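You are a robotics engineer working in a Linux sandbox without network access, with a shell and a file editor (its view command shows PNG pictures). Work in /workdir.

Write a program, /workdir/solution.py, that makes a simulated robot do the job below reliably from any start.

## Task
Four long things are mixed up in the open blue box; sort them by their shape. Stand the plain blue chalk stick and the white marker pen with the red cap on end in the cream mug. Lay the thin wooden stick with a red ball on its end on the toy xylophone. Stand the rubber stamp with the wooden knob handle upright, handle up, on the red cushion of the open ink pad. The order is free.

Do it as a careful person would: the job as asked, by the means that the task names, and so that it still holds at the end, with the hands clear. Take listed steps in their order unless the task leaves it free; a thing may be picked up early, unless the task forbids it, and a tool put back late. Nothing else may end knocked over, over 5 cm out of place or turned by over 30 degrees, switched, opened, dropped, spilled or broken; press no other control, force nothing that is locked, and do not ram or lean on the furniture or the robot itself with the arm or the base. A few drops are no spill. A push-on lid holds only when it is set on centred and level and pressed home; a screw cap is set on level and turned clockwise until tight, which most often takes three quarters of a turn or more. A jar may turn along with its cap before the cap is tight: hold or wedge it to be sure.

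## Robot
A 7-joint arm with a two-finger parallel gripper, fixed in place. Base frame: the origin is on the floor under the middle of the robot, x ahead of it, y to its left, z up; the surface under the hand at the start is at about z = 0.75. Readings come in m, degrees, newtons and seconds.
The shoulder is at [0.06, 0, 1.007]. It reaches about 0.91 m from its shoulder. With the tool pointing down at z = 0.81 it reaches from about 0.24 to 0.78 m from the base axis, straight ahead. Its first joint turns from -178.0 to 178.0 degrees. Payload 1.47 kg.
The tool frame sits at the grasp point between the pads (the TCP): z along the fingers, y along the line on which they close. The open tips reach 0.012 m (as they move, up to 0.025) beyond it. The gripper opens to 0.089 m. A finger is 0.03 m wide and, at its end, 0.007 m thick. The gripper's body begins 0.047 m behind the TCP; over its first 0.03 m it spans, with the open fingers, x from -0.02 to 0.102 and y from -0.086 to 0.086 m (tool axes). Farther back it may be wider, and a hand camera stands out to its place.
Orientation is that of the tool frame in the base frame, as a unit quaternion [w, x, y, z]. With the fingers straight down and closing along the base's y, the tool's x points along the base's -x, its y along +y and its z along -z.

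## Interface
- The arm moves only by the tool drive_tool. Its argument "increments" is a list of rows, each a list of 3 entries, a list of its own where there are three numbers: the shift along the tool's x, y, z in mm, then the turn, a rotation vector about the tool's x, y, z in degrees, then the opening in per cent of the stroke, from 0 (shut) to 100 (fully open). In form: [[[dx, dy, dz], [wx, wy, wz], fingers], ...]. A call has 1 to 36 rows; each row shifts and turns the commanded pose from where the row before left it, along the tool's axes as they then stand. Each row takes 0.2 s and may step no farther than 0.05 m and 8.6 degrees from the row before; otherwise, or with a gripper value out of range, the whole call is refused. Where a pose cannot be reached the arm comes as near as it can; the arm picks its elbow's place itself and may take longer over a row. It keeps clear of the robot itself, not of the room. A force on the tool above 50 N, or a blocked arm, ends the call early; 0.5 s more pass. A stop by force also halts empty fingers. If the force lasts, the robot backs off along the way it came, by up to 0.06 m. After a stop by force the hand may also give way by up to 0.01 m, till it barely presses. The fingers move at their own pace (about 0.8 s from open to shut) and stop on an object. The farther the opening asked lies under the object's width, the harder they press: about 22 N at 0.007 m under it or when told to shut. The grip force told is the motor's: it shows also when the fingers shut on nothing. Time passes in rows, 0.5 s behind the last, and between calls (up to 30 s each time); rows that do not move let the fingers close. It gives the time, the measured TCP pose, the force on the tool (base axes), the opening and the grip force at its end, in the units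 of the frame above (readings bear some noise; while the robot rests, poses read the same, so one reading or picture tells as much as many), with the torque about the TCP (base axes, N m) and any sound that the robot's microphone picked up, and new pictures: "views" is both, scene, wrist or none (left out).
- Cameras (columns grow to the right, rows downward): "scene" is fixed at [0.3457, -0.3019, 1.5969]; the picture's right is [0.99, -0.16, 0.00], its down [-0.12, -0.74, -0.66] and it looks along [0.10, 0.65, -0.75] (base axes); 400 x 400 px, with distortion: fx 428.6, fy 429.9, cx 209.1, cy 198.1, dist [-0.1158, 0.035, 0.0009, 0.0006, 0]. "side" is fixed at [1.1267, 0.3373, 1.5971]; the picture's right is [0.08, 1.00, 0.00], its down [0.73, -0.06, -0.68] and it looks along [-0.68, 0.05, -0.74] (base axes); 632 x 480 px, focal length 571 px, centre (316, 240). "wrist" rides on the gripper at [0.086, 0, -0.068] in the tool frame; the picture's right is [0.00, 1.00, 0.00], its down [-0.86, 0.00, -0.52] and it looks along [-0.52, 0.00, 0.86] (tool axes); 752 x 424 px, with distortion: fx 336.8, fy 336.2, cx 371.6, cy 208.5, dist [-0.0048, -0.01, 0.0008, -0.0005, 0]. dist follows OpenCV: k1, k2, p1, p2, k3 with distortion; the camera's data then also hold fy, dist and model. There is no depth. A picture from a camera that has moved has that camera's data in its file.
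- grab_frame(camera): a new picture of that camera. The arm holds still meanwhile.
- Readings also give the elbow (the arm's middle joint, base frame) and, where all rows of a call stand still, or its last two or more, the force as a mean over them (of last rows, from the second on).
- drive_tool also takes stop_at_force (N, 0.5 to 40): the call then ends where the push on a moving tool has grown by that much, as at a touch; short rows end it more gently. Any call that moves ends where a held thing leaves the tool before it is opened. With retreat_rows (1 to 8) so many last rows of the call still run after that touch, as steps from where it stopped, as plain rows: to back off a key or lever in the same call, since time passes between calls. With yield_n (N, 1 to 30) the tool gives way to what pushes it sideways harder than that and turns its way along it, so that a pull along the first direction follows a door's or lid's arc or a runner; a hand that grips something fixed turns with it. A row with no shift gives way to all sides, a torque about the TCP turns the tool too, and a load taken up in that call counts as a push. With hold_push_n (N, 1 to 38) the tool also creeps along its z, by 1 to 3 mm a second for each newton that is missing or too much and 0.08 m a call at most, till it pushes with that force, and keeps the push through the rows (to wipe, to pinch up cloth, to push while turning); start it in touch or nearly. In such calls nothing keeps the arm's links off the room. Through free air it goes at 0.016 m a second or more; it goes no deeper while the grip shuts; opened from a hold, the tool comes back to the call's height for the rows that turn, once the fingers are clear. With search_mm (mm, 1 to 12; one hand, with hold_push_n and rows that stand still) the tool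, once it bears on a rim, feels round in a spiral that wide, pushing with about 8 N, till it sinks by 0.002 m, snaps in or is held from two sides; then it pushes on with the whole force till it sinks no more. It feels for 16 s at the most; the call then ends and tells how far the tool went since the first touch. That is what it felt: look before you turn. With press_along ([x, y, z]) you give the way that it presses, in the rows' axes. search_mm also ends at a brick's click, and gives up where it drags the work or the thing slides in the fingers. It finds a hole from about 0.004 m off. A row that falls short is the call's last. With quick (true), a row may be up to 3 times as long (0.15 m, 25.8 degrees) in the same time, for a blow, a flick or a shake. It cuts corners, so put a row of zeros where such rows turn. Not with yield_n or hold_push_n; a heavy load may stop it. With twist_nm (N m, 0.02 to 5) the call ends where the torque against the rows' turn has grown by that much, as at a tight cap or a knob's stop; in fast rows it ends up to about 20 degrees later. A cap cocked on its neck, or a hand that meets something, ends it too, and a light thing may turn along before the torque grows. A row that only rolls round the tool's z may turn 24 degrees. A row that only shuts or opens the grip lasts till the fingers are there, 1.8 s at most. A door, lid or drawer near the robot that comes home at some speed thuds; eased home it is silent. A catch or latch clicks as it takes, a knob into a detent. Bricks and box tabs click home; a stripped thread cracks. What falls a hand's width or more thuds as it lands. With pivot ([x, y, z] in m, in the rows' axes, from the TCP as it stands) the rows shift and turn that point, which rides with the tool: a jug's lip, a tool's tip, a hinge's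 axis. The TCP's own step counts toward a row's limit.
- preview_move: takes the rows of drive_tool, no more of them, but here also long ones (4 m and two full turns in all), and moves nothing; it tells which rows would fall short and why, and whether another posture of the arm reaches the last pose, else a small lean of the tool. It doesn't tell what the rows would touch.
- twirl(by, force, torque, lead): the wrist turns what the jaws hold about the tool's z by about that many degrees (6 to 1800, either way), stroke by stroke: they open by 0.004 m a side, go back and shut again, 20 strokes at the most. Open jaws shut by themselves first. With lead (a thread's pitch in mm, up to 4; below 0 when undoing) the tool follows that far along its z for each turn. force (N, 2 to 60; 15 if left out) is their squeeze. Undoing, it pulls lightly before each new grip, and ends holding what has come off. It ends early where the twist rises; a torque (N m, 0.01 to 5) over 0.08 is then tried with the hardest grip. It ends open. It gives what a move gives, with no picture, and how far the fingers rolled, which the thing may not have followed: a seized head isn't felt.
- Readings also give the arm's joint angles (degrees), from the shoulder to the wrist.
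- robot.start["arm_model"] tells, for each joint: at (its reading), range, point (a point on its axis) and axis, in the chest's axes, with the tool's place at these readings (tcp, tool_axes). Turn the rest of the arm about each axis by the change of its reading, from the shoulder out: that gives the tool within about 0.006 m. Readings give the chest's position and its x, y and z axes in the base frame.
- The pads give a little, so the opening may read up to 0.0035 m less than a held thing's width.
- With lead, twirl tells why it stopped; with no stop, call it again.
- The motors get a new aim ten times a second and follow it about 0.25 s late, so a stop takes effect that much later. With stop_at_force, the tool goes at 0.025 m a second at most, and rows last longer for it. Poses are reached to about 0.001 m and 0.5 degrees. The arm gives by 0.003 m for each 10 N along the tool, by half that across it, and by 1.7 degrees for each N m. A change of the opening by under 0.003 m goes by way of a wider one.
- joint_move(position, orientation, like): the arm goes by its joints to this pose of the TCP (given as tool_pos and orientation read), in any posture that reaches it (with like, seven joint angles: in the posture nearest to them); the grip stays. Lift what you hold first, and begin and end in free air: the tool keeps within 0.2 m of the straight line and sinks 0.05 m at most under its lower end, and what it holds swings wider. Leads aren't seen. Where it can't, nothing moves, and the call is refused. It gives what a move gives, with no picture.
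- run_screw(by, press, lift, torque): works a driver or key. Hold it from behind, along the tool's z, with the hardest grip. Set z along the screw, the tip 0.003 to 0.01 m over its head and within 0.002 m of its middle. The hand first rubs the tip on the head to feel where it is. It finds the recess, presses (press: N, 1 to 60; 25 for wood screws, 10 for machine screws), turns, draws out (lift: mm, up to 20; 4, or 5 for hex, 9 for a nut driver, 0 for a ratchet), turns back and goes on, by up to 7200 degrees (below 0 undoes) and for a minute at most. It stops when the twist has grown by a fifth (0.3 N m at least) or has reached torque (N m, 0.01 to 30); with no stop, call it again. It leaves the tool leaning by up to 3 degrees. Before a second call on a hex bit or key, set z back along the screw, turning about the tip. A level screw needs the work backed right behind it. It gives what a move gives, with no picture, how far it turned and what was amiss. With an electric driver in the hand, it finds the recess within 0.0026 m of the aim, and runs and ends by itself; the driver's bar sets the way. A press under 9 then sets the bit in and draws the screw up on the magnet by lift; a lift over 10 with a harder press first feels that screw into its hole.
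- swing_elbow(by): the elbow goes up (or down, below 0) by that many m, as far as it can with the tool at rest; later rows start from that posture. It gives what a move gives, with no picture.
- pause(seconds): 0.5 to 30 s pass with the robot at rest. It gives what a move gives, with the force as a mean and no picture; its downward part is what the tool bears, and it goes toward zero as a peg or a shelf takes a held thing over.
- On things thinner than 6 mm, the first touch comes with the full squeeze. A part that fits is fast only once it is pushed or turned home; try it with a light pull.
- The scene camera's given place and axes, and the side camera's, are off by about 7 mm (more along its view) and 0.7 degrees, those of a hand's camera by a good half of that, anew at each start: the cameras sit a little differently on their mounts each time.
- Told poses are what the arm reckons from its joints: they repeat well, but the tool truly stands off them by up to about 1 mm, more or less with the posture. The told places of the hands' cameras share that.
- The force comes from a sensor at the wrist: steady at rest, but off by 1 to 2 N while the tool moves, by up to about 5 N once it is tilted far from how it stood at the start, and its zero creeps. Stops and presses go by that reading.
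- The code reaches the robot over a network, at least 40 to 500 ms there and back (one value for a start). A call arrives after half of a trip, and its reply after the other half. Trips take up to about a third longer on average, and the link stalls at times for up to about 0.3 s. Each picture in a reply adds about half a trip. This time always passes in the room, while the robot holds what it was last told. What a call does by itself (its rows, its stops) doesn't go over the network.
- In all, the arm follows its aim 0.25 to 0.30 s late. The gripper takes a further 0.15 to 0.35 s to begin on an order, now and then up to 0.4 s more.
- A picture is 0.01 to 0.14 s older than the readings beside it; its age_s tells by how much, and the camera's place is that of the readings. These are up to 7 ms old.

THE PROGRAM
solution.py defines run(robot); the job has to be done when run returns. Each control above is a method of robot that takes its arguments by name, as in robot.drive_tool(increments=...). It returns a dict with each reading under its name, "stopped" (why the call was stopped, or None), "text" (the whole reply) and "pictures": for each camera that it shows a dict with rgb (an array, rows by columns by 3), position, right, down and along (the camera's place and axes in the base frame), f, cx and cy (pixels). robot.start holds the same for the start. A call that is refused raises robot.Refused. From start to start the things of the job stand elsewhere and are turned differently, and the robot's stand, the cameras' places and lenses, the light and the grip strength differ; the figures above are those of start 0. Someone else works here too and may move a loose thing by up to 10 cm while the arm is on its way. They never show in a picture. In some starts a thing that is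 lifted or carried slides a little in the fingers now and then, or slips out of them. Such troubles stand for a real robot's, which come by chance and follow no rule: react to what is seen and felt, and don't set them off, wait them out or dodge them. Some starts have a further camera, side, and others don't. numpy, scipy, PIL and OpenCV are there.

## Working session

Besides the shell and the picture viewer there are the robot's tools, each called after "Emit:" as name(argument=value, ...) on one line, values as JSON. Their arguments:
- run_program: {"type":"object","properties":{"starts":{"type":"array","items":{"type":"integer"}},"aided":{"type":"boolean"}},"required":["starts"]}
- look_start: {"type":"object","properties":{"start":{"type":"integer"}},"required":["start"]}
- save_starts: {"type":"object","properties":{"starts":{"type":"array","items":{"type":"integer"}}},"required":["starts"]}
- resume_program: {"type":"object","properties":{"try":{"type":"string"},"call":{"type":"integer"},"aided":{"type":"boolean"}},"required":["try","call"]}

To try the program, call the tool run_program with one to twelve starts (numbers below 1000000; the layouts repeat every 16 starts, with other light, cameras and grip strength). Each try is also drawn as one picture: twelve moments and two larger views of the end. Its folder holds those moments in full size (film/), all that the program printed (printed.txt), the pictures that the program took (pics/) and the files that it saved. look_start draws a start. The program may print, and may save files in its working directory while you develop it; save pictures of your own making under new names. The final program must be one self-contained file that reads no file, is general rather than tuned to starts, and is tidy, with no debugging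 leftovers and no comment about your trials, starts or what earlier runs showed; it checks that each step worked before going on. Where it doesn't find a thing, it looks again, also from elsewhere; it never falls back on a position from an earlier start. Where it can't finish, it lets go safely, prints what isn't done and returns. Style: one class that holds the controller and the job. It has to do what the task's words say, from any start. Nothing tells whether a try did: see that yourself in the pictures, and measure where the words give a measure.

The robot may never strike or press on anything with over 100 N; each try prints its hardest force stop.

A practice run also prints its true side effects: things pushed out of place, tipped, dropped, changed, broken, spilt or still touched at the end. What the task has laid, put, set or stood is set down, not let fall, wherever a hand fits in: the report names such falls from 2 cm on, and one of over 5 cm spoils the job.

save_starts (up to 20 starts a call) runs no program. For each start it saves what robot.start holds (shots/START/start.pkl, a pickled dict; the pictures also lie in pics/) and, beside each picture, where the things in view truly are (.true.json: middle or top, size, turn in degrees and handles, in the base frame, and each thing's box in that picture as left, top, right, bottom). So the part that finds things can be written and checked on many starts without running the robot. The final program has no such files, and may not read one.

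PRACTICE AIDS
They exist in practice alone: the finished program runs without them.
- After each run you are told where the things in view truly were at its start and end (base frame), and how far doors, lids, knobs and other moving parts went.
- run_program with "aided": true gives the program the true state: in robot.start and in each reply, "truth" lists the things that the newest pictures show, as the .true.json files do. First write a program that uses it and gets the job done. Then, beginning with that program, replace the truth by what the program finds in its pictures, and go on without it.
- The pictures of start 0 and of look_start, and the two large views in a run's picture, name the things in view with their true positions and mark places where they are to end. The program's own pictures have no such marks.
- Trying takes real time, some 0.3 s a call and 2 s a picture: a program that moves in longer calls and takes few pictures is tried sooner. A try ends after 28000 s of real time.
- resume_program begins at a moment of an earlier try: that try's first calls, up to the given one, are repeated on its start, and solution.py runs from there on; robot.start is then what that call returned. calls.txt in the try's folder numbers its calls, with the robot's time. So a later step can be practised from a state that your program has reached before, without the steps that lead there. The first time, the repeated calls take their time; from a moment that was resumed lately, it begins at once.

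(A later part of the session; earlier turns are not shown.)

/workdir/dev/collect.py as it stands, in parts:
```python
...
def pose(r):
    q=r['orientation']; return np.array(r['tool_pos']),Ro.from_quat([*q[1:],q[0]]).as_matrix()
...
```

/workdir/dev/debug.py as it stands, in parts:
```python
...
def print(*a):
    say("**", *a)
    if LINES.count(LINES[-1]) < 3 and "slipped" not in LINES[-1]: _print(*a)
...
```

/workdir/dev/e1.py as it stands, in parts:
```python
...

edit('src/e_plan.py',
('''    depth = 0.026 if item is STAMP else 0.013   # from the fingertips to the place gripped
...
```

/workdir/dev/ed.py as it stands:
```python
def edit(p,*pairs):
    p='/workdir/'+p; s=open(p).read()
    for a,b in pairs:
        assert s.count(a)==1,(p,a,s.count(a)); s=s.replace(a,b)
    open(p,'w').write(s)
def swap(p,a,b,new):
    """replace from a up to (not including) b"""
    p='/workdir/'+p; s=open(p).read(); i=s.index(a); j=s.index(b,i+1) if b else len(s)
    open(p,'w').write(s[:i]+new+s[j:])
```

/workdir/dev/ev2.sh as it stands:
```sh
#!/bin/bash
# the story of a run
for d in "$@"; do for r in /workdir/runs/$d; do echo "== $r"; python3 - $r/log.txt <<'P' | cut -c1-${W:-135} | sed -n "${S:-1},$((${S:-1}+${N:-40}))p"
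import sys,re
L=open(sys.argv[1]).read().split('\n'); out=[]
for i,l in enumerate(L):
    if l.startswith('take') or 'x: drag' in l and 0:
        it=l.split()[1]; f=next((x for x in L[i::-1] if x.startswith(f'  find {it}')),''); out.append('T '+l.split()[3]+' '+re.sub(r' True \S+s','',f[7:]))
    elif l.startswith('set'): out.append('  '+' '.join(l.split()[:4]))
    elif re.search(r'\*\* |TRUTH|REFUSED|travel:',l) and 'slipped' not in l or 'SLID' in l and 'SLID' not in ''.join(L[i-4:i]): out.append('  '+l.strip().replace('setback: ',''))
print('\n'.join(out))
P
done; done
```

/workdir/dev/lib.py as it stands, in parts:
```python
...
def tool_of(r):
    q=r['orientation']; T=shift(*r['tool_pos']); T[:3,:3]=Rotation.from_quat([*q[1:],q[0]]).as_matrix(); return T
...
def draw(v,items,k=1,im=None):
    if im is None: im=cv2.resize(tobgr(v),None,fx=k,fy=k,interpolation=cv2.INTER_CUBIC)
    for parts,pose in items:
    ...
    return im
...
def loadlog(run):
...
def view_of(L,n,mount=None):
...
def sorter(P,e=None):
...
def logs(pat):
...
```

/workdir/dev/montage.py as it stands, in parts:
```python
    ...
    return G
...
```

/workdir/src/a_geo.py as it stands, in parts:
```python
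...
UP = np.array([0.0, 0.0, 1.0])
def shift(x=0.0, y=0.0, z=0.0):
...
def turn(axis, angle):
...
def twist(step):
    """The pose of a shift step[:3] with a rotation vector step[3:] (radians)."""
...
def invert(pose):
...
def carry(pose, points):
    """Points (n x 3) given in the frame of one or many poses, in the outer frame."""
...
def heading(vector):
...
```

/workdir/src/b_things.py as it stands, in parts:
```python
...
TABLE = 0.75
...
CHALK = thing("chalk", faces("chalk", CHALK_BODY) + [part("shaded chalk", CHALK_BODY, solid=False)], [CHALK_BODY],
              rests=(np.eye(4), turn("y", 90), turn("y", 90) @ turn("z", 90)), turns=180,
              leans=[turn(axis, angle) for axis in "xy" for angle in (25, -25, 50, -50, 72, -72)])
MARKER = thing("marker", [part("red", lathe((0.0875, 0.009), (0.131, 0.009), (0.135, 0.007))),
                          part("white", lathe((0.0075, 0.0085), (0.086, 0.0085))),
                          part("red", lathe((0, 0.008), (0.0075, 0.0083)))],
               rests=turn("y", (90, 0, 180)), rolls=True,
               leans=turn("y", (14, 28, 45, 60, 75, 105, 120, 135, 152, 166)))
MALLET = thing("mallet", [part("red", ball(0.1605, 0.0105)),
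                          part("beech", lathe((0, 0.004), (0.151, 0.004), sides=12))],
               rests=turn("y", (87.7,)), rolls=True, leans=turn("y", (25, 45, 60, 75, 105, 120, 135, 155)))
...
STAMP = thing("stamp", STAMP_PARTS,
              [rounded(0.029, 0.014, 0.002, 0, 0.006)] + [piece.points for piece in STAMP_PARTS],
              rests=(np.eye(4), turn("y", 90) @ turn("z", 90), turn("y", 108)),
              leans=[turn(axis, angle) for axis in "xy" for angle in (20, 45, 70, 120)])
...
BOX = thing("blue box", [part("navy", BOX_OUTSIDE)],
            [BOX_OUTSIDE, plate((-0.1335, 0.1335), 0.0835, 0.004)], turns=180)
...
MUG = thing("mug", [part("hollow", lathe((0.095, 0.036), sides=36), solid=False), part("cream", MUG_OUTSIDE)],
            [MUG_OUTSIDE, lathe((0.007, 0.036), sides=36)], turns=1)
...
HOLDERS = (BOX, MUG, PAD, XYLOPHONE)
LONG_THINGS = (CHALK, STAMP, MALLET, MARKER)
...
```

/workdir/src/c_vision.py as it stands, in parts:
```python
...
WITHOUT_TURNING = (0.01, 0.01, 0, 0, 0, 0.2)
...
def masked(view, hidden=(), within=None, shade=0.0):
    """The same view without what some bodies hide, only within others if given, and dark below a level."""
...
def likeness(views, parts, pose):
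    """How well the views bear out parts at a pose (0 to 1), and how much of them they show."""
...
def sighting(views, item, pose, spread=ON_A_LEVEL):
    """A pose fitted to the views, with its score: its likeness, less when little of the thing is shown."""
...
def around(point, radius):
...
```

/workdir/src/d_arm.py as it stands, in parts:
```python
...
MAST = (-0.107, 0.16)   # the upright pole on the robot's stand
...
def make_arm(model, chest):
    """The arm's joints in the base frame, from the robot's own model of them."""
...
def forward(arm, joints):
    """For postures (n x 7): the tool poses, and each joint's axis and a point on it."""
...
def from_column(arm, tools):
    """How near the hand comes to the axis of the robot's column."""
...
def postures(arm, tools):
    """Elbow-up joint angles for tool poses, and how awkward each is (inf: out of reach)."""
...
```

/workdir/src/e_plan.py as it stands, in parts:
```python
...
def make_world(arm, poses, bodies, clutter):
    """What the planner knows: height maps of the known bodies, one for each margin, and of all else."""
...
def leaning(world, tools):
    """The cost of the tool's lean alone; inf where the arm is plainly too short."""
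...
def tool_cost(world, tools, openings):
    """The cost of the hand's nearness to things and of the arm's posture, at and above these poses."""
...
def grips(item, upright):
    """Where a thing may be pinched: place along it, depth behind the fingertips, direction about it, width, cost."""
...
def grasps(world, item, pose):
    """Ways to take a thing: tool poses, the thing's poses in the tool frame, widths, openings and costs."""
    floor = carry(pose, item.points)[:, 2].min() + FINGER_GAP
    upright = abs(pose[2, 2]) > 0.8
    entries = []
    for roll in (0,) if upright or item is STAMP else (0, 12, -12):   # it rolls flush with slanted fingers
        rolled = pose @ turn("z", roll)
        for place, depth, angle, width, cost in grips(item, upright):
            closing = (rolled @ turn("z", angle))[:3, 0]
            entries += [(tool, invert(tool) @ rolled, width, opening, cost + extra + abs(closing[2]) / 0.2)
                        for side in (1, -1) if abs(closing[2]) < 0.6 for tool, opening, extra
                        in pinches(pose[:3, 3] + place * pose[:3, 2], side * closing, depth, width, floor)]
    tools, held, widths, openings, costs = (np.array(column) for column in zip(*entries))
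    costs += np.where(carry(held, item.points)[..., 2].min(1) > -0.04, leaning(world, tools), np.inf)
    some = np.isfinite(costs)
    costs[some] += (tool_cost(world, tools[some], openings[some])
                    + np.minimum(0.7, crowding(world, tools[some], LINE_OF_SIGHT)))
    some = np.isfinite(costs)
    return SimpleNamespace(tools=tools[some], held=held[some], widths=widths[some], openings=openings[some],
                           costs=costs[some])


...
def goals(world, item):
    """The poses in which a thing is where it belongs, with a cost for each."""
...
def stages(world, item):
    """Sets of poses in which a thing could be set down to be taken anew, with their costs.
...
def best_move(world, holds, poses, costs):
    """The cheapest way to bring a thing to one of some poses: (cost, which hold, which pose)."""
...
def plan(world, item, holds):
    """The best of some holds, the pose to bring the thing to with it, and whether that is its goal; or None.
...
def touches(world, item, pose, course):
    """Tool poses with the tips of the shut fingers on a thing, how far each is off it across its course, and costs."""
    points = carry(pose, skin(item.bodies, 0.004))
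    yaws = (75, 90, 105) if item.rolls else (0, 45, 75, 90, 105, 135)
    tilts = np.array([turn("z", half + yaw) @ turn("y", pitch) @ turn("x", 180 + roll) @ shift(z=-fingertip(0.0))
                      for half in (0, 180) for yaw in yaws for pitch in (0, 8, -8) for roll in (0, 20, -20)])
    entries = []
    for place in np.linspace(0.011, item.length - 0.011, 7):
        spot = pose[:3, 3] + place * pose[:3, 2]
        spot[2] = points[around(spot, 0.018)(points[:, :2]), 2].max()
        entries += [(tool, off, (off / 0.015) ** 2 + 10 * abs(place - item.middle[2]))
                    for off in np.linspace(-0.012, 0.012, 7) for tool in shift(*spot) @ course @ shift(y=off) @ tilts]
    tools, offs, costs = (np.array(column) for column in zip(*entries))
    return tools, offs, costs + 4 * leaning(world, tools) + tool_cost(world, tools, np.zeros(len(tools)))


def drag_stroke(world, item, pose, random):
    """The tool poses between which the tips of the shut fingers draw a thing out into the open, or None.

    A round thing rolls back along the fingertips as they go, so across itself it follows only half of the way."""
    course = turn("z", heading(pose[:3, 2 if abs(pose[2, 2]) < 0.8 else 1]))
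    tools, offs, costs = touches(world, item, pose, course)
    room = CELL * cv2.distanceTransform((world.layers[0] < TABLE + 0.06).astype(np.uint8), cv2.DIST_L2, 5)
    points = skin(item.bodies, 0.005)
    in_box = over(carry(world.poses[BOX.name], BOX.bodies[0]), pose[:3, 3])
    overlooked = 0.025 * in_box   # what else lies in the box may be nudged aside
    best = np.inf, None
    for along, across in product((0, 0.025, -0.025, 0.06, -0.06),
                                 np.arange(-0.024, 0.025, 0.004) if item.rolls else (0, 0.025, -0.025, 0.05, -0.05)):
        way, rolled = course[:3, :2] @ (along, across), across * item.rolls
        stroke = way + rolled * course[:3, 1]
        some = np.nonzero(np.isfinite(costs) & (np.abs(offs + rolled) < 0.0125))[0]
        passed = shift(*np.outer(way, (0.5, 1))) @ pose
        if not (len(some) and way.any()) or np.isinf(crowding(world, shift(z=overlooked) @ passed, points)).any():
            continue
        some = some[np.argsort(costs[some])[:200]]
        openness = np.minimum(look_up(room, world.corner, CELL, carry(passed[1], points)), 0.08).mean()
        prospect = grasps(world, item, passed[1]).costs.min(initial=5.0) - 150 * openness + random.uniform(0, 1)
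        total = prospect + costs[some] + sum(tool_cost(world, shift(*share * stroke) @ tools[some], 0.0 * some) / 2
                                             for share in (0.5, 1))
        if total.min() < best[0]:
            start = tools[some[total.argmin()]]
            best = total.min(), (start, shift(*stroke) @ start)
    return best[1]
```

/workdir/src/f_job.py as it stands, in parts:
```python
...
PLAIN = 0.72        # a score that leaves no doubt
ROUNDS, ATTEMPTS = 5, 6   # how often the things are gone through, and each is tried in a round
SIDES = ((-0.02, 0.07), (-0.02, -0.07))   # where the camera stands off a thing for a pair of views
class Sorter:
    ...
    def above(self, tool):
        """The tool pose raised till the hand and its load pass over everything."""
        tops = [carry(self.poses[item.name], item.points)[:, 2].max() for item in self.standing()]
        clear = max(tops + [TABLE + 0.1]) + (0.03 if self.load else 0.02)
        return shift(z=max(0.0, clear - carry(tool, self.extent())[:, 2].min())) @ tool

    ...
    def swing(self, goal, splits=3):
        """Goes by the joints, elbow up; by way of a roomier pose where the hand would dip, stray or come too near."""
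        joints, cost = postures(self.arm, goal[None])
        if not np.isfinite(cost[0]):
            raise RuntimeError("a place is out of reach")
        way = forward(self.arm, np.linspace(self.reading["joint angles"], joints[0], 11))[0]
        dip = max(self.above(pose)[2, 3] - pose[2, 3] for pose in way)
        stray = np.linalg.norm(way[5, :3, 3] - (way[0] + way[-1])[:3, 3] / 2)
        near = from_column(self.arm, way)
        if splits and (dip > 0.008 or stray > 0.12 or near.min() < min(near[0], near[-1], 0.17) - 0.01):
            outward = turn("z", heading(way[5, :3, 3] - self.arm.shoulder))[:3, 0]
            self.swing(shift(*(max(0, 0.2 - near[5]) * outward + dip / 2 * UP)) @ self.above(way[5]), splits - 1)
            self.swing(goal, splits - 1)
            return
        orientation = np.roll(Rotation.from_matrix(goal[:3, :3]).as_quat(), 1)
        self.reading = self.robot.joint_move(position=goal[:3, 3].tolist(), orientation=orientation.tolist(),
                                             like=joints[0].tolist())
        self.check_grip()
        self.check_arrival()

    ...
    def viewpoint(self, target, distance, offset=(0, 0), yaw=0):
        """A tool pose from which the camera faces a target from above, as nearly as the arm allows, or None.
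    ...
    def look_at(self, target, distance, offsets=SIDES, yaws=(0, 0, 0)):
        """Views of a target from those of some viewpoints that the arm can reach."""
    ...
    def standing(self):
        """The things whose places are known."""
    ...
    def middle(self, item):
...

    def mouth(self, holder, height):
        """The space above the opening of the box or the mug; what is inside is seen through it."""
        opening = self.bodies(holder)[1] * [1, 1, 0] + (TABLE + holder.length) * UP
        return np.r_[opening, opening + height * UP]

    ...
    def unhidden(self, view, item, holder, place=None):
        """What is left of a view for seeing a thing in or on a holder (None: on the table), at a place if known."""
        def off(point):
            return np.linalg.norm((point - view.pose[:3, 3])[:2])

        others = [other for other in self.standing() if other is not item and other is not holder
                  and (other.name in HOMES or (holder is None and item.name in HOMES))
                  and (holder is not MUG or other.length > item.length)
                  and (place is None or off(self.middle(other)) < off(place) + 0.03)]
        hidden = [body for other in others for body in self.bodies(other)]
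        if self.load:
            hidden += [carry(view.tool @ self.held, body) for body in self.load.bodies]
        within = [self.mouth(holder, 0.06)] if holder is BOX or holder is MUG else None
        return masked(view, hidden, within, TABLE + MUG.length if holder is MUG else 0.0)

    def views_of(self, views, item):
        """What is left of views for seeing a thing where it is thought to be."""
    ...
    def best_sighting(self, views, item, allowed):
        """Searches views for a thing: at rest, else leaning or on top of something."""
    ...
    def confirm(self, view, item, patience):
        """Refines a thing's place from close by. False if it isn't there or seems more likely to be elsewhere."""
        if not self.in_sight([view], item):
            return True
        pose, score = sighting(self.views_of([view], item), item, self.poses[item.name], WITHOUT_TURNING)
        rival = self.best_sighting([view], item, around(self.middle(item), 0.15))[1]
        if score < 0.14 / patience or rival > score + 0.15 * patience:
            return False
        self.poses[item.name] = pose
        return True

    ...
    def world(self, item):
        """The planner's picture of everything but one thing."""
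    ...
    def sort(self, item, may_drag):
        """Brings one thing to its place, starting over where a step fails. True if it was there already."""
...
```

View /workdir/runs/019_start22/film.png

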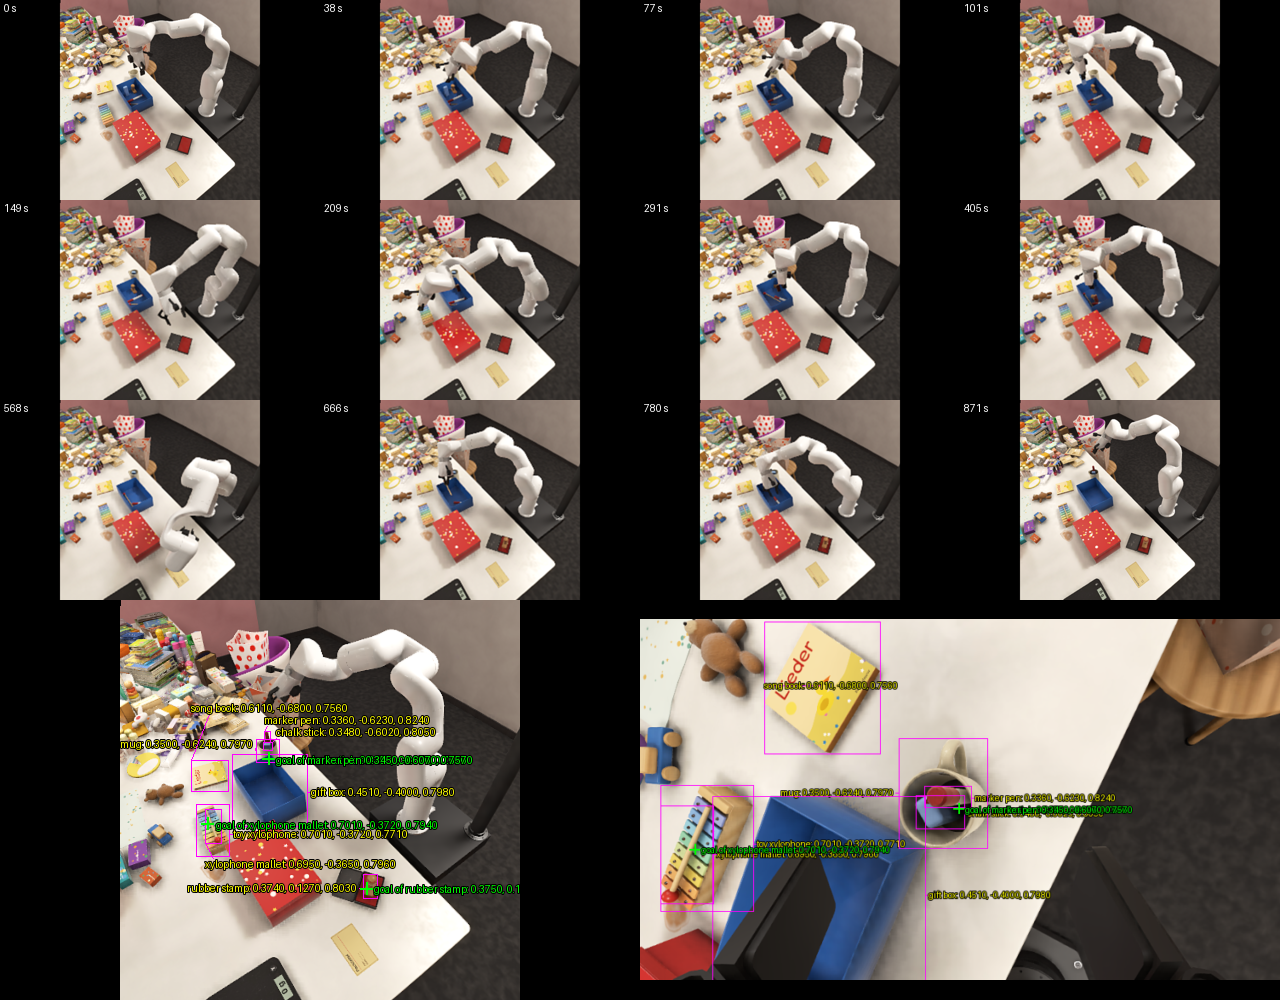

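```bash
cd /workdir/dev; N=90 W=140 ./ev2.sh 019_start23 019_start24 | grep -v "stroke\|travel"
```

```text
== /workdir/runs/019_start23
T 26 chalk v[9, 10] 0.74/1.00 [0.535 0.225 0.802] up 1.00 err [-0.  -0.2  0. ] tilt 0
  SLID chalk v15 base [-1.4  0.1 -4.4] tool [ 0.6 -0.2  4.6] tilt 1 up 1.00
  ** x: DROP chalk kind 2 call 36
T 49 chalk v[18, 19] 0.85/0.98 [0.348 0.014 0.798] up 1.00 err [-0.3  0.4 -0. ] tilt 0
  set chalk call 58
T 80 stamp v[28, 29] 0.81/1.00 [0.47  0.216 0.793] up 1.00 err [ 0.   0.5 -0. ] tilt 0
  ** x: DROP stamp kind 0 call 89
T 100 stamp v[35, 36] 0.81/1.00 [0.47  0.214 0.793] up 1.00 err [-0.4  0.   0. ] tilt 0
  set stamp call 109
T 131 mallet v[47, 48] 0.95/1.00 [0.5   0.372 0.761] up 0.04 err [ 0.2 -0.1 -0. ] tilt 0
  ** x: DROP mallet kind 2 call 141
T 152 mallet v[54, 55] 0.93/0.85 [0.652 0.358 0.827] up -0.34 err [-1.8 -1.3  1.8] tilt 43
  ** x: no plan
T 161 marker v[58, 59] 0.85/1.00 [0.5   0.301 0.763] up 0.00 err [0.  1.2 0. ] tilt 0
  ** x: DROP marker kind 2 call 171
T 182 marker v[65, 66] 0.86/1.00 [0.496 0.299 0.763] up 0.00 err [-0.3  1.1  0. ] tilt 18
  set marker call 191
T 210 marker v[75, 76] 0.84/1.00 [0.499 0.251 0.763] up -0.00 err [-0.6  0.6 -0. ] tilt 18
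  set marker call 220
  ** a place is out of reach
  ** a place is out of reach
  ** a place is out of reach
  ** a place is out of reach
  ** a place is out of reach
  ** a place is out of reach
T 259 mallet v[92, 93] 0.90/0.85 [0.652 0.358 0.827] up -0.34 err [-2.2 -0.9  1.8] tilt 43
  ** x: no plan
  ** x: drag mallet call 259
T 275 mallet v[97, 98] 0.89/0.85 [0.653 0.358 0.827] up -0.34 err [-1.7 -1.1  1.8] tilt 43
  ** x: no plan
  ** x: drag mallet call 275
T 291 mallet v[102, 103] 0.88/0.85 [0.654 0.359 0.827] up -0.34 err [-1.2 -1.2  1.8] tilt 43
  ** x: no plan
  ** x: drag mallet call 291
T 307 mallet v[107, 108] 0.89/0.85 [0.654 0.359 0.827] up -0.34 err [-1.6 -1.   1.8] tilt 43
  ** x: no plan
  ** x: drag mallet call 307
T 324 mallet v[112, 113] 0.89/0.85 [0.655 0.359 0.827] up -0.34 err [-1.9 -0.9  2.8] tilt 43
  ** x: no plan
  ** x: drag mallet call 324
  ** the fingers have missed the mallet
T 339 mallet v[117, 118] 0.89/0.85 [0.655 0.359 0.827] up -0.34 err [-1.  -0.8  2.8] tilt 43
  ** x: no plan
  ** x: drag mallet call 339
  ** the fingers have missed the mallet
  ** a place is out of reach
  ** a place is out of reach
  ** a place is out of reach
  ** a place is out of reach
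  ** a place is out of reach
  ** a place is out of reach
T 363 mallet v[126, 127] 0.88/0.85 [0.655 0.359 0.827] up -0.34 err [-1.2 -0.8  2.8] tilt 43
  ** x: no plan
  ** x: drag mallet call 363
T 379 mallet v[131, 132] 0.90/0.85 [0.656 0.36  0.827] up -0.34 err [-1.2 -1.5  2.8] tilt 43
  ** x: no plan
  ** x: drag mallet call 379
T 396 mallet v[136, 137] 0.88/0.85 [0.657 0.36  0.827] up -0.34 err [-1.5 -1.3  2.8] tilt 43
  ** x: no plan
  ** x: drag mallet call 396
T 412 mallet v[141, 142] 0.88/0.85 [0.657 0.36  0.827] up -0.34 err [-1.1 -0.8  2.8] tilt 43
  ** x: no plan
  ** x: drag mallet call 412
T 428 mallet v[146, 147] 0.89/0.85 [0.658 0.36  0.827] up -0.34 err [-1.3 -1.6  2.8] tilt 43
  SLID mallet v152 base [-46.4  -7.3 -57.8] tool [-52.2   1.4  53.1] tilt 84 up -0.34
  set mallet call 437
  ** a move has ended early: stopped in row 4: the force on the tool changed by as much as was asked; the commanded pose now lies on the row
  set mallet call 444
  SLID mallet v156 base [-20.8  -0.8 -72.9] tool [-55.    2.6  52.2] tilt 80 up 0.04
  ** a move has ended early: stopped in row 4: the force on the tool changed by as much as was asked; the commanded pose now lies on the row
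  set mallet call 451
  SLID mallet v159 base [-19.1  -0.7 -72.1] tool [-53.2   2.4  52.2] tilt 80 up 0.04
  ** a move has ended early: stopped in row 5: the force on the tool changed by as much as was asked; the commanded pose now lies on the row
T 471 mallet v[164, 165] 0.96/0.98 [0.665 0.408 0.757] up 0.04 err [-1.7  1.6  4. ] tilt 105
  set mallet call 480
  ** a place is out of reach
  ** a place is out of reach
  ** a place is out of reach
  ** a place is out of reach
  ** a place is out of reach
== /workdir/runs/019_start24
T 43 chalk v[17, 18] 0.71/1.00 [0.485 0.226 0.802] up 1.00 err [-0.1  1.2 -0. ] tilt 0
  ** x: DROP chalk kind 1 call 53
  TRUTH marker pen moved [ 0. 14.  1.] between v23 and v24
T 69 chalk v[26, 27] 0.88/0.95 [0.409 0.339 0.776] up 0.27 err [0.5 1.  1.3] tilt 104
  ** x: no plan
T 77 stamp v[30, 31] 0.81/1.00 [0.42  0.216 0.793] up 1.00 err [ 0.3  1.5 -0. ] tilt 0
  ** x: DROP stamp kind 1 call 87
  TRUTH marker pen moved [ 0. -8.  0.] between v36 and v37
T 98 stamp v[37, 38] 0.78/0.97 [0.49  0.378 0.799] up 0.94 err [ 0.2  0.6 -0.7] tilt 19
  set stamp call 107
T 135 mallet v[52, 53] 0.94/0.99 [0.45  0.374 0.761] up 0.04 err [-1.2  1.4 -0. ] tilt 0
  ** x: DROP mallet kind 2 call 145
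T 156 mallet v[59, 60] 0.88/0.84 [0.573 0.348 0.834] up -0.44 err [-1.  -0.4  1. ] tilt 43
  ** x: no plan
T 164 chalk v[63, 64] 0.84/0.95 [0.407 0.338 0.776] up 0.27 err [1.4 1.1 1.3] tilt 103
  ** x: no plan
  ** x: drag chalk call 164
  TRUTH chalk stick moved [ 40. -60.   1.] between v67 and v68
  TRUTH marker pen moved [ 22. -48.  -2.] between v67 and v68
  TRUTH gift box moved [ 6. -8.  0.] between v67 and v68
T 186 chalk v[70, 71] 0.89/0.93 [0.446 0.278 0.774] up -0.20 err [ 0.4  1.2 -1.7] tilt 104
  set chalk call 195
T 216 chalk v[80, 81] 0.92/1.00 [ 0.402 -0.01   0.76 ] up -0.00 err [ 0.8  0.7 -0.2] tilt 90
  set chalk call 225
T 244 chalk v[90, 91] 0.82/1.00 [0.454 0.345 0.802] up 1.00 err [ 0.5  1.1 -0. ] tilt 0
  set chalk call 254
  ** the way planned for the chalk no longer fits
  set chalk call 263
T 291 mallet v[109, 110] 0.89/0.71 [0.576 0.343 0.834] up -0.44 err [-1.4 -0.4  0. ] tilt 42
  set mallet call 306
  [call 307] REFUSED it found no way there; nothing moved {'position': [0.7096867155488805, 0.2859902928410832, 0.9090982930966304], 'orient
  ** it found no way there; nothing moved
  set mallet call 311
T 334 marker v[124, 125] 0.88/1.00 [0.472 0.26  0.763] up 0.00 err [0.3 2.5 1. ] tilt 54
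  ** x: DROP marker kind 1 call 344
T 355 marker v[131, 132] 0.86/0.97 [0.462 0.173 0.763] up 0.00 err [-0.1  2.  -0. ] tilt 18
  ** x: no plan
  ** x: drag marker call 355
T 372 marker v[136, 137] 0.73/0.76 [0.462 0.176 0.763] up 0.00 err [ 0.   1.8 -1. ] tilt 36
  ** x: no plan
  ** x: drag marker call 372
T 389 marker v[141, 142] 0.83/0.81 [0.463 0.178 0.763] up 0.00 err [ 0.6  1.1 -1. ] tilt 54
  ** x: no plan
  ** x: drag marker call 389
  TRUTH marker pen moved [ 1. 15. -1.] between v145 and v146
T 406 marker v[146, 147] 0.88/1.00 [0.463 0.192 0.763] up -0.00 err [ 0.1 -0.1 -0. ] tilt 144
  ** x: no plan
  ** x: drag marker call 406
  TRUTH marker pen moved [  0. -22.   0.] between v150 and v151
T 423 marker v[151, 152] 0.84/0.82 [0.464 0.172 0.763] up 0.00 err [ 0.6  2.1 -0. ] tilt 18
  ** x: no plan
  ** x: drag marker call 423
  TRUTH marker pen moved [1. 6. 1.] between v155 and v156
T 453 marker v[162, 163] 0.77/0.79 [0.464 0.178 0.763] up -0.00 err [ 0.3  1.8 -1. ] tilt 54
  ** x: no plan
  ** x: drag marker call 453
  TRUTH marker pen moved [1. 9. 0.] between v166 and v167
T 470 marker v[167, 168] 0.84/0.97 [0.465 0.186 0.763] up 0.00 err [-0.1  0.8 -1. ] tilt 108
  ** x: no plan
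  ** x: drag marker call 470
  TRUTH marker pen moved [ 0.  9. -1.] between v171 and v172
T 487 marker v[172, 173] 0.86/1.00 [0.465 0.194 0.763] up 0.00 err [-0.2 -0.   0. ] tilt 162
  ** x: no plan
  ** x: drag marker call 487
  TRUTH marker pen moved [ 0. 22. -1.] between v176 and v177
T 504 marker v[177, 178] 0.88/1.00 [0.465 0.218 0.763] up 0.00 err [0.  1.7 1. ] tilt 54
  ** x: no plan
  ** x: drag marker call 504
  TRUTH marker pen moved [-1. 23.  2.] between v181 and v182
T 521 marker v[182, 183] 0.89/1.00 [0.464 0.239 0.763] up -0.00 err [-0.   0.5 -1. ] tilt 90
  set marker call 530
T 550 marker v[192, 193] 0.88/1.00 [0.462 0.245 0.763] up -0.00 err [ 0.8  1.1 -1. ] tilt 90
  set marker call 559
  ** all four things are in their places
  ** end t 1375.7 calls 598 pics 213 cpu 131
```

```bash
cd /workdir/dev; for r in 019_start25 019_start26 016_start17 016_start18 016_start19 016_start20; do echo $r $(grep -E "DROP|drag |^set |no plan" ../runs/$r/log.txt | grep -v "drag end" | sed -E 's/\*\* x: //; s/ (kind|call).*//; s/no plan/-/' | tr '\n' ',' | cut -c1-420); done
```

```text
019_start25 DROP chalk,-,DROP stamp,set stamp,DROP mallet,set mallet,set chalk,set chalk,set chalk,DROP marker,set marker,set marker,
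019_start26 DROP chalk,set chalk,DROP stamp,set stamp,DROP mallet,set mallet,DROP marker,set marker,set marker,set marker,
016_start17 DROP chalk,-,DROP stamp,-,DROP mallet,set mallet,DROP marker,set marker,set marker,-,drag chalk,-,drag chalk,-,drag chalk,-,drag chalk,-,drag chalk,-,drag stamp,set stamp,set stamp,-,drag chalk,-,drag chalk,-,drag chalk,-,drag chalk,-,drag chalk,-,drag chalk,-,drag chalk,-,drag chalk,-,drag chalk,-,drag chalk,
016_start18 DROP chalk,set chalk,DROP stamp,set stamp,DROP mallet,set mallet,DROP marker,set marker,set marker,set marker,
016_start19 DROP chalk,-,DROP stamp,set stamp,DROP mallet,set mallet,DROP marker,-,-,drag chalk,set chalk,set chalk,set chalk,set chalk,set chalk,set chalk,set chalk,set chalk,set chalk,set chalk,-,drag marker,set marker,set marker,-,drag chalk,-,drag chalk,-,drag chalk,-,drag chalk,-,drag chalk,-,drag chalk,-,drag chalk,-,drag chalk,-,drag chalk,-,drag chalk,
016_start20 DROP chalk,-,DROP stamp,set stamp,DROP mallet,set mallet,-,-,drag chalk,set chalk,set chalk,set chalk,-,drag chalk,set chalk,set chalk,DROP marker,set marker,set marker,
```

```bash
cd /workdir/dev; grep -A4 "drag marker call \(389\|406\|423\|470\)" ../runs/019_start24/log.txt | grep -v "confirm\|stopped" | cut -c1-170; grep -B12 -m1 "out of reach" ../runs/019_start23/log.txt | cut -c1-160;  grep -B2 "has moved" ../runs/019_start21/log.txt | cut -c1-150; cat > t14.py <<'E'
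from lib import *
L=loadlog('019_start23'); arm=make_arm(L['start']['arm_model'],np.array(L['start']['chest position']))
P=L['log'][93]['after']; it=MALLET
w=make_world(arm,{k:v for k,v in P.items() if k!='mallet'},[carry(P[o.name],b) for o in HOLDERS+LONG_THINGS if o is not it for b in o.bodies],L['clutter'])
print(P['mallet']); H=grasps(w,it,P['mallet']); print(len(H.costs),np.sort(H.costs)[:5])
E
python3 t14.py
```

```text
** x: drag marker call 389
** x: stroke [ 0. 24.] from [0.463 0.182 0.795] tip-thing [-8. -0. 68.] z [-0.   -0.14 -0.99] x [ 0.01  0.99 -0.14]
  drag end [0.4619 0.2059 0.7938] F=[-1.7, -0.3, 3.9]
--
** x: drag marker call 406
** x: stroke [-0. 32.] from [0.463 0.191 0.795] tip-thing [-8. -4. 67.] z [ 0.   -0.14 -0.99] x [-0.    0.99 -0.14]
  drag end [0.4628 0.2242 0.7953] F=[-1.1, -0.6, 3.5]
--
** x: drag marker call 423
** x: stroke [0. 8.] from [0.445 0.184 0.795] tip-thing [-8.  8. 49.] z [-0.   -0.14 -0.99] x [ 0.01  0.99 -0.14]
  drag end [0.4446 0.1916 0.7936] F=[-0.9, -0.6, 5.5]
--
** x: drag marker call 470
** x: stroke [-0. 16.] from [0.465 0.193 0.795] tip-thing [-8.  4. 68.] z [ 0.   -0.14 -0.99] x [-0.01  0.99 -0.14]
  drag end [0.4636 0.2099 0.7936] F=[-2.1, -0.2, 6.3]
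  find mallet v[54, 55] True 1.8s 0.93/0.85 [0.652 0.358 0.827] up -0.34 err [-1.8 -1.3  1.8] tilt 43
  find xylophone v[56, 57] True 0.3s 0.91/0.98 [0.734 0.332 0.77 ] up 1.00 err [ 0.2  0.3 -1. ] tilt 0
take mallet call 152 t=343
** x: no plan
  find blue box v[58, 59] True 0.1s 0.96/0.98 [0.5   0.299 0.798] up 1.00 err [ 0.1 -0.8  0.5] tilt 0
  find marker v[58, 59] True 0.6s 0.85/1.00 [0.5   0.301 0.763] up 0.00 err [0.  1.2 0. ] tilt 0
  find chalk v[60, 61] True 0.1s 0.83/0.99 [ 0.296 -0.04   0.805] up 1.00 err [-0.1 -0.  -0. ] tilt 0
  find mug v[60, 61] True 0.1s 0.71/0.65 [ 0.296 -0.047  0.797] up 1.00 err [0.1 0.3]
take marker call 161 t=368
  confirm marker v62 True 0.74/1.00 moved 0.2mm 0.1deg err [-0.   1.1  0. ] tilt 0
  confirm marker v63 True 0.50/1.00 moved 0.4mm 0.1deg err [-0.3  1.5 -0. ] tilt 0
  hold marker v64 moved 1.4mm 0.7deg w=0.0168 err [-0.2  1.1 -1.3] tilt 1
a place is out of reach
take mallet call 123 t=274
  confirm mallet v48 False 0.73/1.00 moved 0.0mm 0.0deg err [-0.6 -0.8 -0. ] tilt 10
** setback: the mallet has moved
--
  TRUTH chalk stick moved [-44.  52.   0.] between v94 and v95
  confirm chalk v95 False 0.01/1.00 moved 0.0mm 0.0deg err [ 44.1 -51.3  -0.2] tilt 90
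** setback: the chalk has moved
--
  confirm marker v133 True 0.65/0.97 moved 0.6mm 0.0deg err [0.3 1.1 0. ] tilt 0
  confirm marker v134 False 0.19/0.69 moved 0.0mm 0.0deg err [0.3 1.1 0. ] tilt 0
** setback: the marker has moved
--
  confirm marker v139 True 0.65/0.97 moved 0.4mm 0.0deg err [ 0.3  0.9 -0. ] tilt 0
  confirm marker v140 False 0.19/0.69 moved 0.0mm 0.0deg err [ 0.3  0.9 -0. ] tilt 0
** setback: the marker has moved
--
  confirm marker v145 True 0.64/0.97 moved 0.2mm 0.0deg err [ 0.  1. -0.] tilt 0
  confirm marker v146 False 0.19/0.67 moved 0.0mm 0.0deg err [ 0.  1. -0.] tilt 0
** setback: the marker has moved
--
  confirm marker v151 True 0.65/0.97 moved 0.3mm 0.0deg err [-0.1  1.  -0. ] tilt 0
  confirm marker v152 False 0.19/0.69 moved 0.0mm 0.0deg err [-0.1  1.  -0. ] tilt 0
** setback: the marker has moved
[[-0.3404  0.2338  0.9108  0.5739]
 [ 0.041   0.9714 -0.234   0.3781]
 [-0.9394 -0.0423 -0.3402  0.8564]
 [ 0.      0.      0.      1.    ]]
88 [1.0913 1.1701 1.3972 1.4224 1.5808]
```

```bash
cd /workdir/dev; grep -B6 -m1 "out of reach" ../runs/019_start23/log.txt | cut -c1-160 | head -3; grep -n "out of reach" ../runs/019_start23/log.txt | head -2; grep -A12 "set marker call 220" ../runs/019_start23/log.txt | cut -c1-150; cat > t14.py <<'E'
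from lib import *
L=loadlog('019_start23'); arm=make_arm(L['start']['arm_model'],np.array(L['start']['chest position']))
P=L['log'][93]['after']; it=MALLET
w=make_world(arm,{k:v for k,v in P.items() if k!='mallet'},[carry(P[o.name],b) for o in HOLDERS+LONG_THINGS if o is not it for b in o.bodies],L['clutter'])
H=grasps(w,it,P['mallet']); G,c=goals(w,it); print(np.sort(c)[:8]); print(best_move(w,H,G,c))
for st,sc in stages(w,it):
    print(np.sort(sc)[:4], best_move(w,H,st,sc), [best_move(w,grasps(w,it,T),G,c)[0] for T in st[:3]])
i=H.costs.argmin(); print(H.tools[i],H.held[i]); T=G@invert(H.held[i]); print(leaning(w,T)[:50:5],tool_cost(w,T,np.full(len(T),.015))[:50:5])
E
python3 t14.py; python3 sv.py 2 019_start21:48,133,134,152
```

```text
  find chalk v[60, 61] True 0.1s 0.83/0.99 [ 0.296 -0.04   0.805] up 1.00 err [-0.1 -0.  -0. ] tilt 0
  find mug v[60, 61] True 0.1s 0.71/0.65 [ 0.296 -0.047  0.797] up 1.00 err [0.1 0.3]
take marker call 161 t=368
90:a place is out of reach
125:** setback: a place is out of reach
set marker call 220 t=520 lean 32 w=0.0203 grip=24.7
  find chalk v[83, 84] True 0.1s 0.86/0.99 [ 0.296 -0.04   0.805] up 1.00 err [0.2 0.3 0. ] tilt 0
  find mug v[83, 84] True 0.1s 0.67/0.66 [ 0.296 -0.046  0.798] up 1.00 err [0.1 0.7]
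  hold marker v85 moved 4.7mm 4.2deg w=0.0203 err [-1.1  0.9  1.3] tilt 95
  confirm mug v85 True 0.00/0.00 moved 0.0mm 0.0deg err [0.1 0.7]
  hold marker v86 moved 0.0mm 0.0deg w=0.0203 err [-2.1  0.8  0.8] tilt 91
  confirm mug v86 True 0.58/0.29 moved 0.0mm 0.0deg err [0.1 0.7]
   [call 237 t=558.0] stopped: stopped in row 25: the force on the tool changed b F=[-1.3, -2.1, 1.6] w=0.0203 z=0.8837
  hold marker v87 moved 0.0mm 0.0deg w=0.0203 err [-1.5  1.1  0.7] tilt 91
  find mug v[88, 89] True 0.1s 0.75/0.56 [ 0.296 -0.047  0.798] up 1.00 err [0.  0.1]
  find marker v[88, 89] True 0.3s 0.95/1.00 [ 0.29  -0.065  0.824] up 1.00 err [-0.5 -0.2  0.5] tilt 90
** setback: a place is out of reach
** setback: a place is out of reach
[0.   0.   0.36 0.36 0.36 0.36 0.64 0.64]
(inf, None, None)
[inf inf inf inf] (inf, None, None) [np.float64(1.2973526479419817), np.float64(1.0014218681104727), np.float64(1.0305550250470363)]
[1. 1. 1. 1.] (inf, None, None) [np.float64(1.1749392285063123), np.float64(1.0660734768207174), np.float64(1.1024134630409061)]
[1. 1. 1. 1.] (inf, None, None) [np.float64(1.0482648876085037), np.float64(1.0661033014088865), np.float64(0.9947435744839699)]
[1. 1. 1. 1.] (inf, None, None) [np.float64(1.2202460050016875), np.float64(1.0640656332171947), np.float64(1.1525185548909096)]
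[[ 0.953  -0.2994  0.0467  0.6717]
 [-0.303  -0.9416  0.1467  0.3511]
 [ 0.     -0.1539 -0.9881  0.8314]
 [ 0.      0.      0.      1.    ]] [[-0.3443  0.      0.9389 -0.1014]
 [-0.     -1.      0.      0.    ]
 [ 0.9389 -0.      0.3443 -0.0253]
 [ 0.      0.      0.      1.    ]]
[   inf    inf    inf    inf    inf 0.1061 0.1061 0.1061 0.1061 0.1061] [inf inf inf inf inf inf inf inf inf inf]
```

View /workdir/dev/v.png

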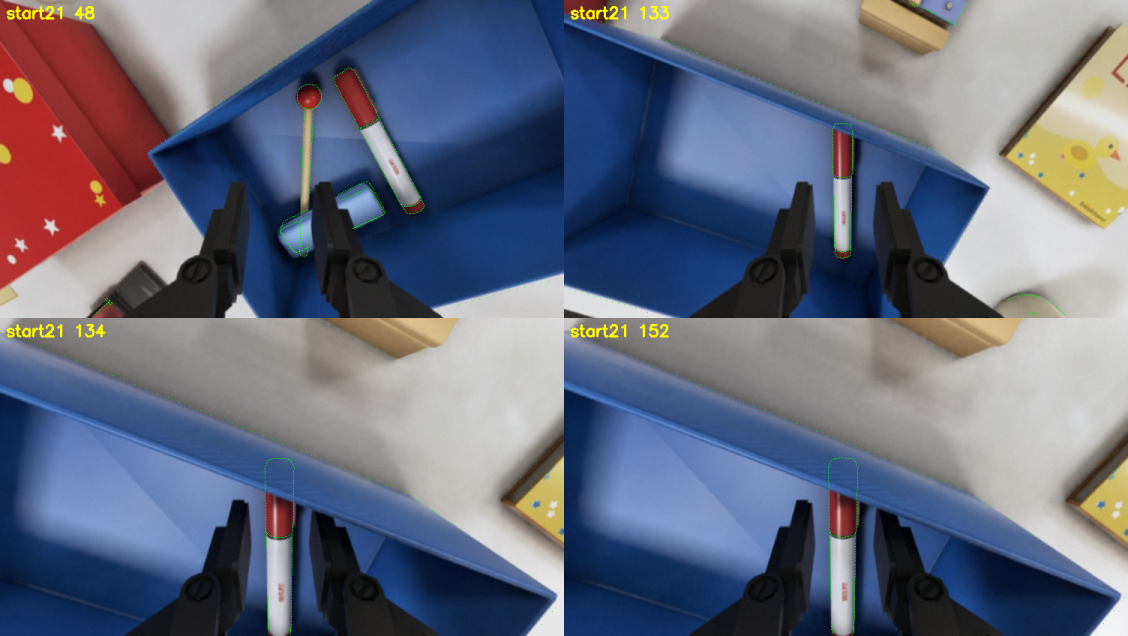

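```bash
cd /workdir/dev; python3 - <<'E'
from ed import *
swap('src/f_job.py','''            outward = turn("z", heading(way[5''','''        orientation = np.roll''','''            outward = turn("z", heading(way[5, :3, 3] - self.arm.shoulder))[:3, 0]
            vias = np.array([shift(*((max(0, 0.2 - near[i]) + extra) * outward + dip / 2 * UP)) @ self.above(way[i])
                             for extra in (0, 0.05, 0.1) for i in (5, 4, 6)])
            self.swing(vias[np.isfinite(postures(self.arm, vias)[1]).argmax()], splits - 1)
            self.swing(goal, splits - 1)
            return
''')
edit('src/f_job.py',('raise RuntimeError("a place is out of reach")','raise self.robot.Refused("a place is out of reach")'),
('''        within = [self.mouth(holder, 0.06)] if holder is BOX or holder is MUG else None
        return masked(view, hidden, within, TABLE + MUG.length if holder is MUG else 0.0)
''','''        if holder is not BOX and holder is not MUG:
            return masked(view, hidden)
        rim = TABLE + holder.length
        above_rim = 0.06 if place is None else max(0.0, self.top(item) - rim)
        return masked(view, hidden, [self.mouth(holder, above_rim)], rim if holder is MUG else 0.0)
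'''),
('''    def mouth(self, holder, height):''','''    def top(self, item):
        return carry(self.poses[item.name], item.points)[:, 2].max()

    def mouth(self, holder, height):'''),
('''        tops = [carry(self.poses[item.name], item.points)[:, 2].max() for item in self.standing()]
        clear = max(tops + [TABLE + 0.1])''','''        clear = max([self.top(item) for item in self.standing()] + [TABLE + 0.1])'''),
('''        rival = self.best_sighting([view], item, around(self.middle(item), 0.15))[1]
        if score < 0.14 / patience or rival > score + 0.15 * patience:
            return False
''','''        rival, rival_score = self.best_sighting([view], item, around(self.middle(item), 0.15))
        elsewhere = np.linalg.norm(carry(rival - pose, item.middle[None])[0, :2]) > 0.004
        if score < 0.14 / patience or (elsewhere and rival_score > score + 0.15 * patience):
            return False
'''),('ROUNDS, ATTEMPTS = 5, 6 ','ROUNDS, ATTEMPTS = 5, 7 '))
edit('src/e_plan.py',('''    upright = abs(pose[2, 2]) > 0.8
    entries = []
''','''    upright = abs(pose[2, 2]) > 0.8
    choices = grips(item, upright)
    if not upright and abs(pose[2, 2]) > 0.1 and item is not STAMP:   # held shallowly, it can be laid flat again
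        choices += [(place, 0.005, angle, width, cost + 1) for place, _, angle, width, cost in choices]
    entries = []
'''),('in grips(item, upright):\n            closing','in choices:\n            closing'),
('(np.abs(offs + rolled) < 0.0125)','(np.abs(offs + 1.2 * rolled) < 0.013)'),
('np.linspace(-0.012, 0.012, 7) for tool','np.linspace(-0.012, 0.012, 13 if item.rolls else 5)\n                    for tool'),
('''                    for off in np.linspace''','''                    for off in np.linspace'''),
('np.arange(-0.024, 0.025, 0.004) if item.rolls','np.arange(-0.02, 0.021, 0.004) if item.rolls'))
E
cat > fake.py <<'E'
from lib import *
class Refused(Exception): pass
class Fake:
    Refused=Refused
    def __init__(s,S): s.S=S; s.n=0
    def at(s,T,q): 
        s.n+=1; return dict(tool_pos=T[:3,3],orientation=np.roll(Rotation.from_matrix(T[:3,:3]).as_quat(),1),stopped=None,gripper_width=s.S.opening,**{'joint angles':np.array(q)})
    def joint_move(s,position,orientation,like): return s.at(tool_of(dict(tool_pos=position,orientation=orientation)),like)
    def drive_tool(s,increments,**k):
        T=s.S.tool
        for r in increments: T=T@twist(np.r_[np.array(r[0])/1e3,np.radians(r[1])])
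        return s.at(T,postures(s.S.arm,T[None])[0][0])
def faked(L,n):
    e=L['log'][n]; S=sorter(e.get('after',e['poses']),e); S.arm=make_arm(L['start']['arm_model'],np.array(L['start']['chest position'])); S.mount=L['log'][-1]['mount']; S.clutter=L['clutter']
    S.opening=max(e['width'],.02); S.width=.01; S.robot=Fake(S); S.reading=S.robot.at(e['tool'],postures(S.arm,e['tool'][None])[0][0]); S.look=lambda: 1; return S
E
cat > t14.py <<'E'
from fake import *
L=loadlog('019_start23'); S=faked(L,89); print(S.reading['joint angles'].round())
T=S.viewpoint(S.middle(CHALK),.3,SIDES[0],0); q=postures(S.arm,T[None]); print(q); way=forward(S.arm,np.linspace(S.reading['joint angles'],q[0][0],11))[0]; print(np.c_[postures(S.arm,way)].round(1), from_column(S.arm,way))
print(S.look_at(S.middle(CHALK),.3),S.robot.n)
S=faked(L,93); w=S.world(MALLET); H=grasps(w,MALLET,S.poses['mallet']); r=plan(w,MALLET,H); print(r and (H.costs[r[0]],r[2]))
L=loadlog('019_start21')
for n,it in((48,MALLET),(134,MARKER),(95,CHALK)):
    v=view_of(L,n); S=sorter(v.e['poses'],v.e); print(n,S.confirm(v,it,1),likeness(S.views_of([v],it),it.parts,S.poses[it.name]))
E
python3 t14.py
```

```text
[ -76.  -22.   -2.  142.   34.   99. -126.]
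(array([[ 50.9251, -21.6304,   2.5645, 144.924 , -34.4394,  95.7557, 127.91  ]]), array([0.8876]))
[[ -76.4  -22.1   -2.4  142.2   34.2   99.3 -126.     0.9]
 [ -63.9  -22.    -1.7  142.4   27.4   99.  -100.7    inf]
 [ -50.9  -22.    -1.4  142.7   20.5   98.6  -75.2    inf]
 [ -37.8  -21.9   -1.3  143.    13.5   98.2  -49.7    inf]
 [ -25.1  -21.9   -0.7  143.3    6.7   97.9  -24.3    inf]
 [ -12.7  -21.8    0.   143.5   -0.1   97.5    1.     inf]
 [  -0.2  -21.8    0.8  143.8   -6.9   97.2   26.3    0.8]
 [  12.5  -21.8    1.3  144.1  -13.8   96.8   51.7    0.9]
 [  25.6  -21.7    1.5  144.4  -20.7   96.5   77.2    1. ]
 [  38.5  -21.7    1.8  144.6  -27.6   96.2  102.6    0.9]
 [  50.9  -21.6    2.6  144.9  -34.4   95.8  127.9    0.9]] [0.2103 0.1988 0.1938 0.193  0.1944 0.1973 0.1932 0.1914 0.1922 0.1973 0.209 ]
[1, 1] 5
(np.float64(2.3451083634811862), np.True_)
48 True (0.7508380522867867, np.float64(1.0))
134 False (0.19009867662212843, np.float64(0.6944444444444444))
95 False (0.010000000000000004, np.float64(1.0))
```

```bash
cd /workdir/dev; cat > t14.py <<'E'
from fake import *
D=[]
for n,L,b in logs('01[0-6]_*'):
    arm=make_arm(L['start']['arm_model'],np.array(L['start']['chest position'])); T=np.array([e['tool'] for e in L['log']]); q,c=postures(arm,T); D+=list(np.c_[np.linalg.norm(forward(arm,q)[2][:,2,:2]-MAST,axis=1),q[:,:2]])
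D=np.array(D); print(D[np.argsort(D[:,0])[:60:4]].round(3).T)
L=loadlog('019_start21')
v=view_of(L,134); S=sorter(v.e['poses'],v.e); it=MARKER; u=S.views_of([v],it); P=S.poses['marker']
print([likeness(u,[p],P) for p in it.parts]); print(sighting(u,it,P,WITHOUT_TURNING)[1]); r=S.best_sighting([v],it,around(S.middle(it),.15)); print(r,P)
im=draw(u[0],[(it.parts,P)]); im[u[0].clear<.5]//=2; cv2.imwrite('v.png',np.hstack([im,draw(v,[(it.parts,r[0])])]))
E
python3 t14.py
```

```text
[[  0.011   0.02    0.021   0.035   0.036   0.037   0.039   0.044   0.049   0.049   0.05    0.05    0.05    0.051   0.052]
 [-42.101 -39.741 -39.435 -50.335 -51.457 -51.789 -52.877 -33.339 -31.627 -31.531 -31.481 -31.425 -31.379 -31.215 -34.262]
 [-49.377 -48.157 -48.176 -44.695 -46.025 -46.206 -46.877 -55.846 -52.119 -52.264 -52.285 -52.151 -52.335 -52.307 -63.886]]
[(0.788141520743837, np.float64(0.5)), (0.7789213668067201, np.float64(1.0)), (0.010000000000000004, np.float64(0.5833333333333334))]
0.1701629168311186
(array([[-0.    , -0.3731,  0.9278,  0.3866],
       [-0.    ,  0.9278,  0.3731,  0.1516],
       [-1.    ,  0.    , -0.    ,  0.763 ],
       [ 0.    ,  0.    ,  0.    ,  1.    ]]), np.float64(0.49188408949273527)) [[ 0.     -0.374   0.9274  0.4027]
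 [ 0.      0.9274  0.374   0.1578]
 [-1.      0.      0.      0.763 ]
 [ 0.      0.      0.      1.    ]]
```

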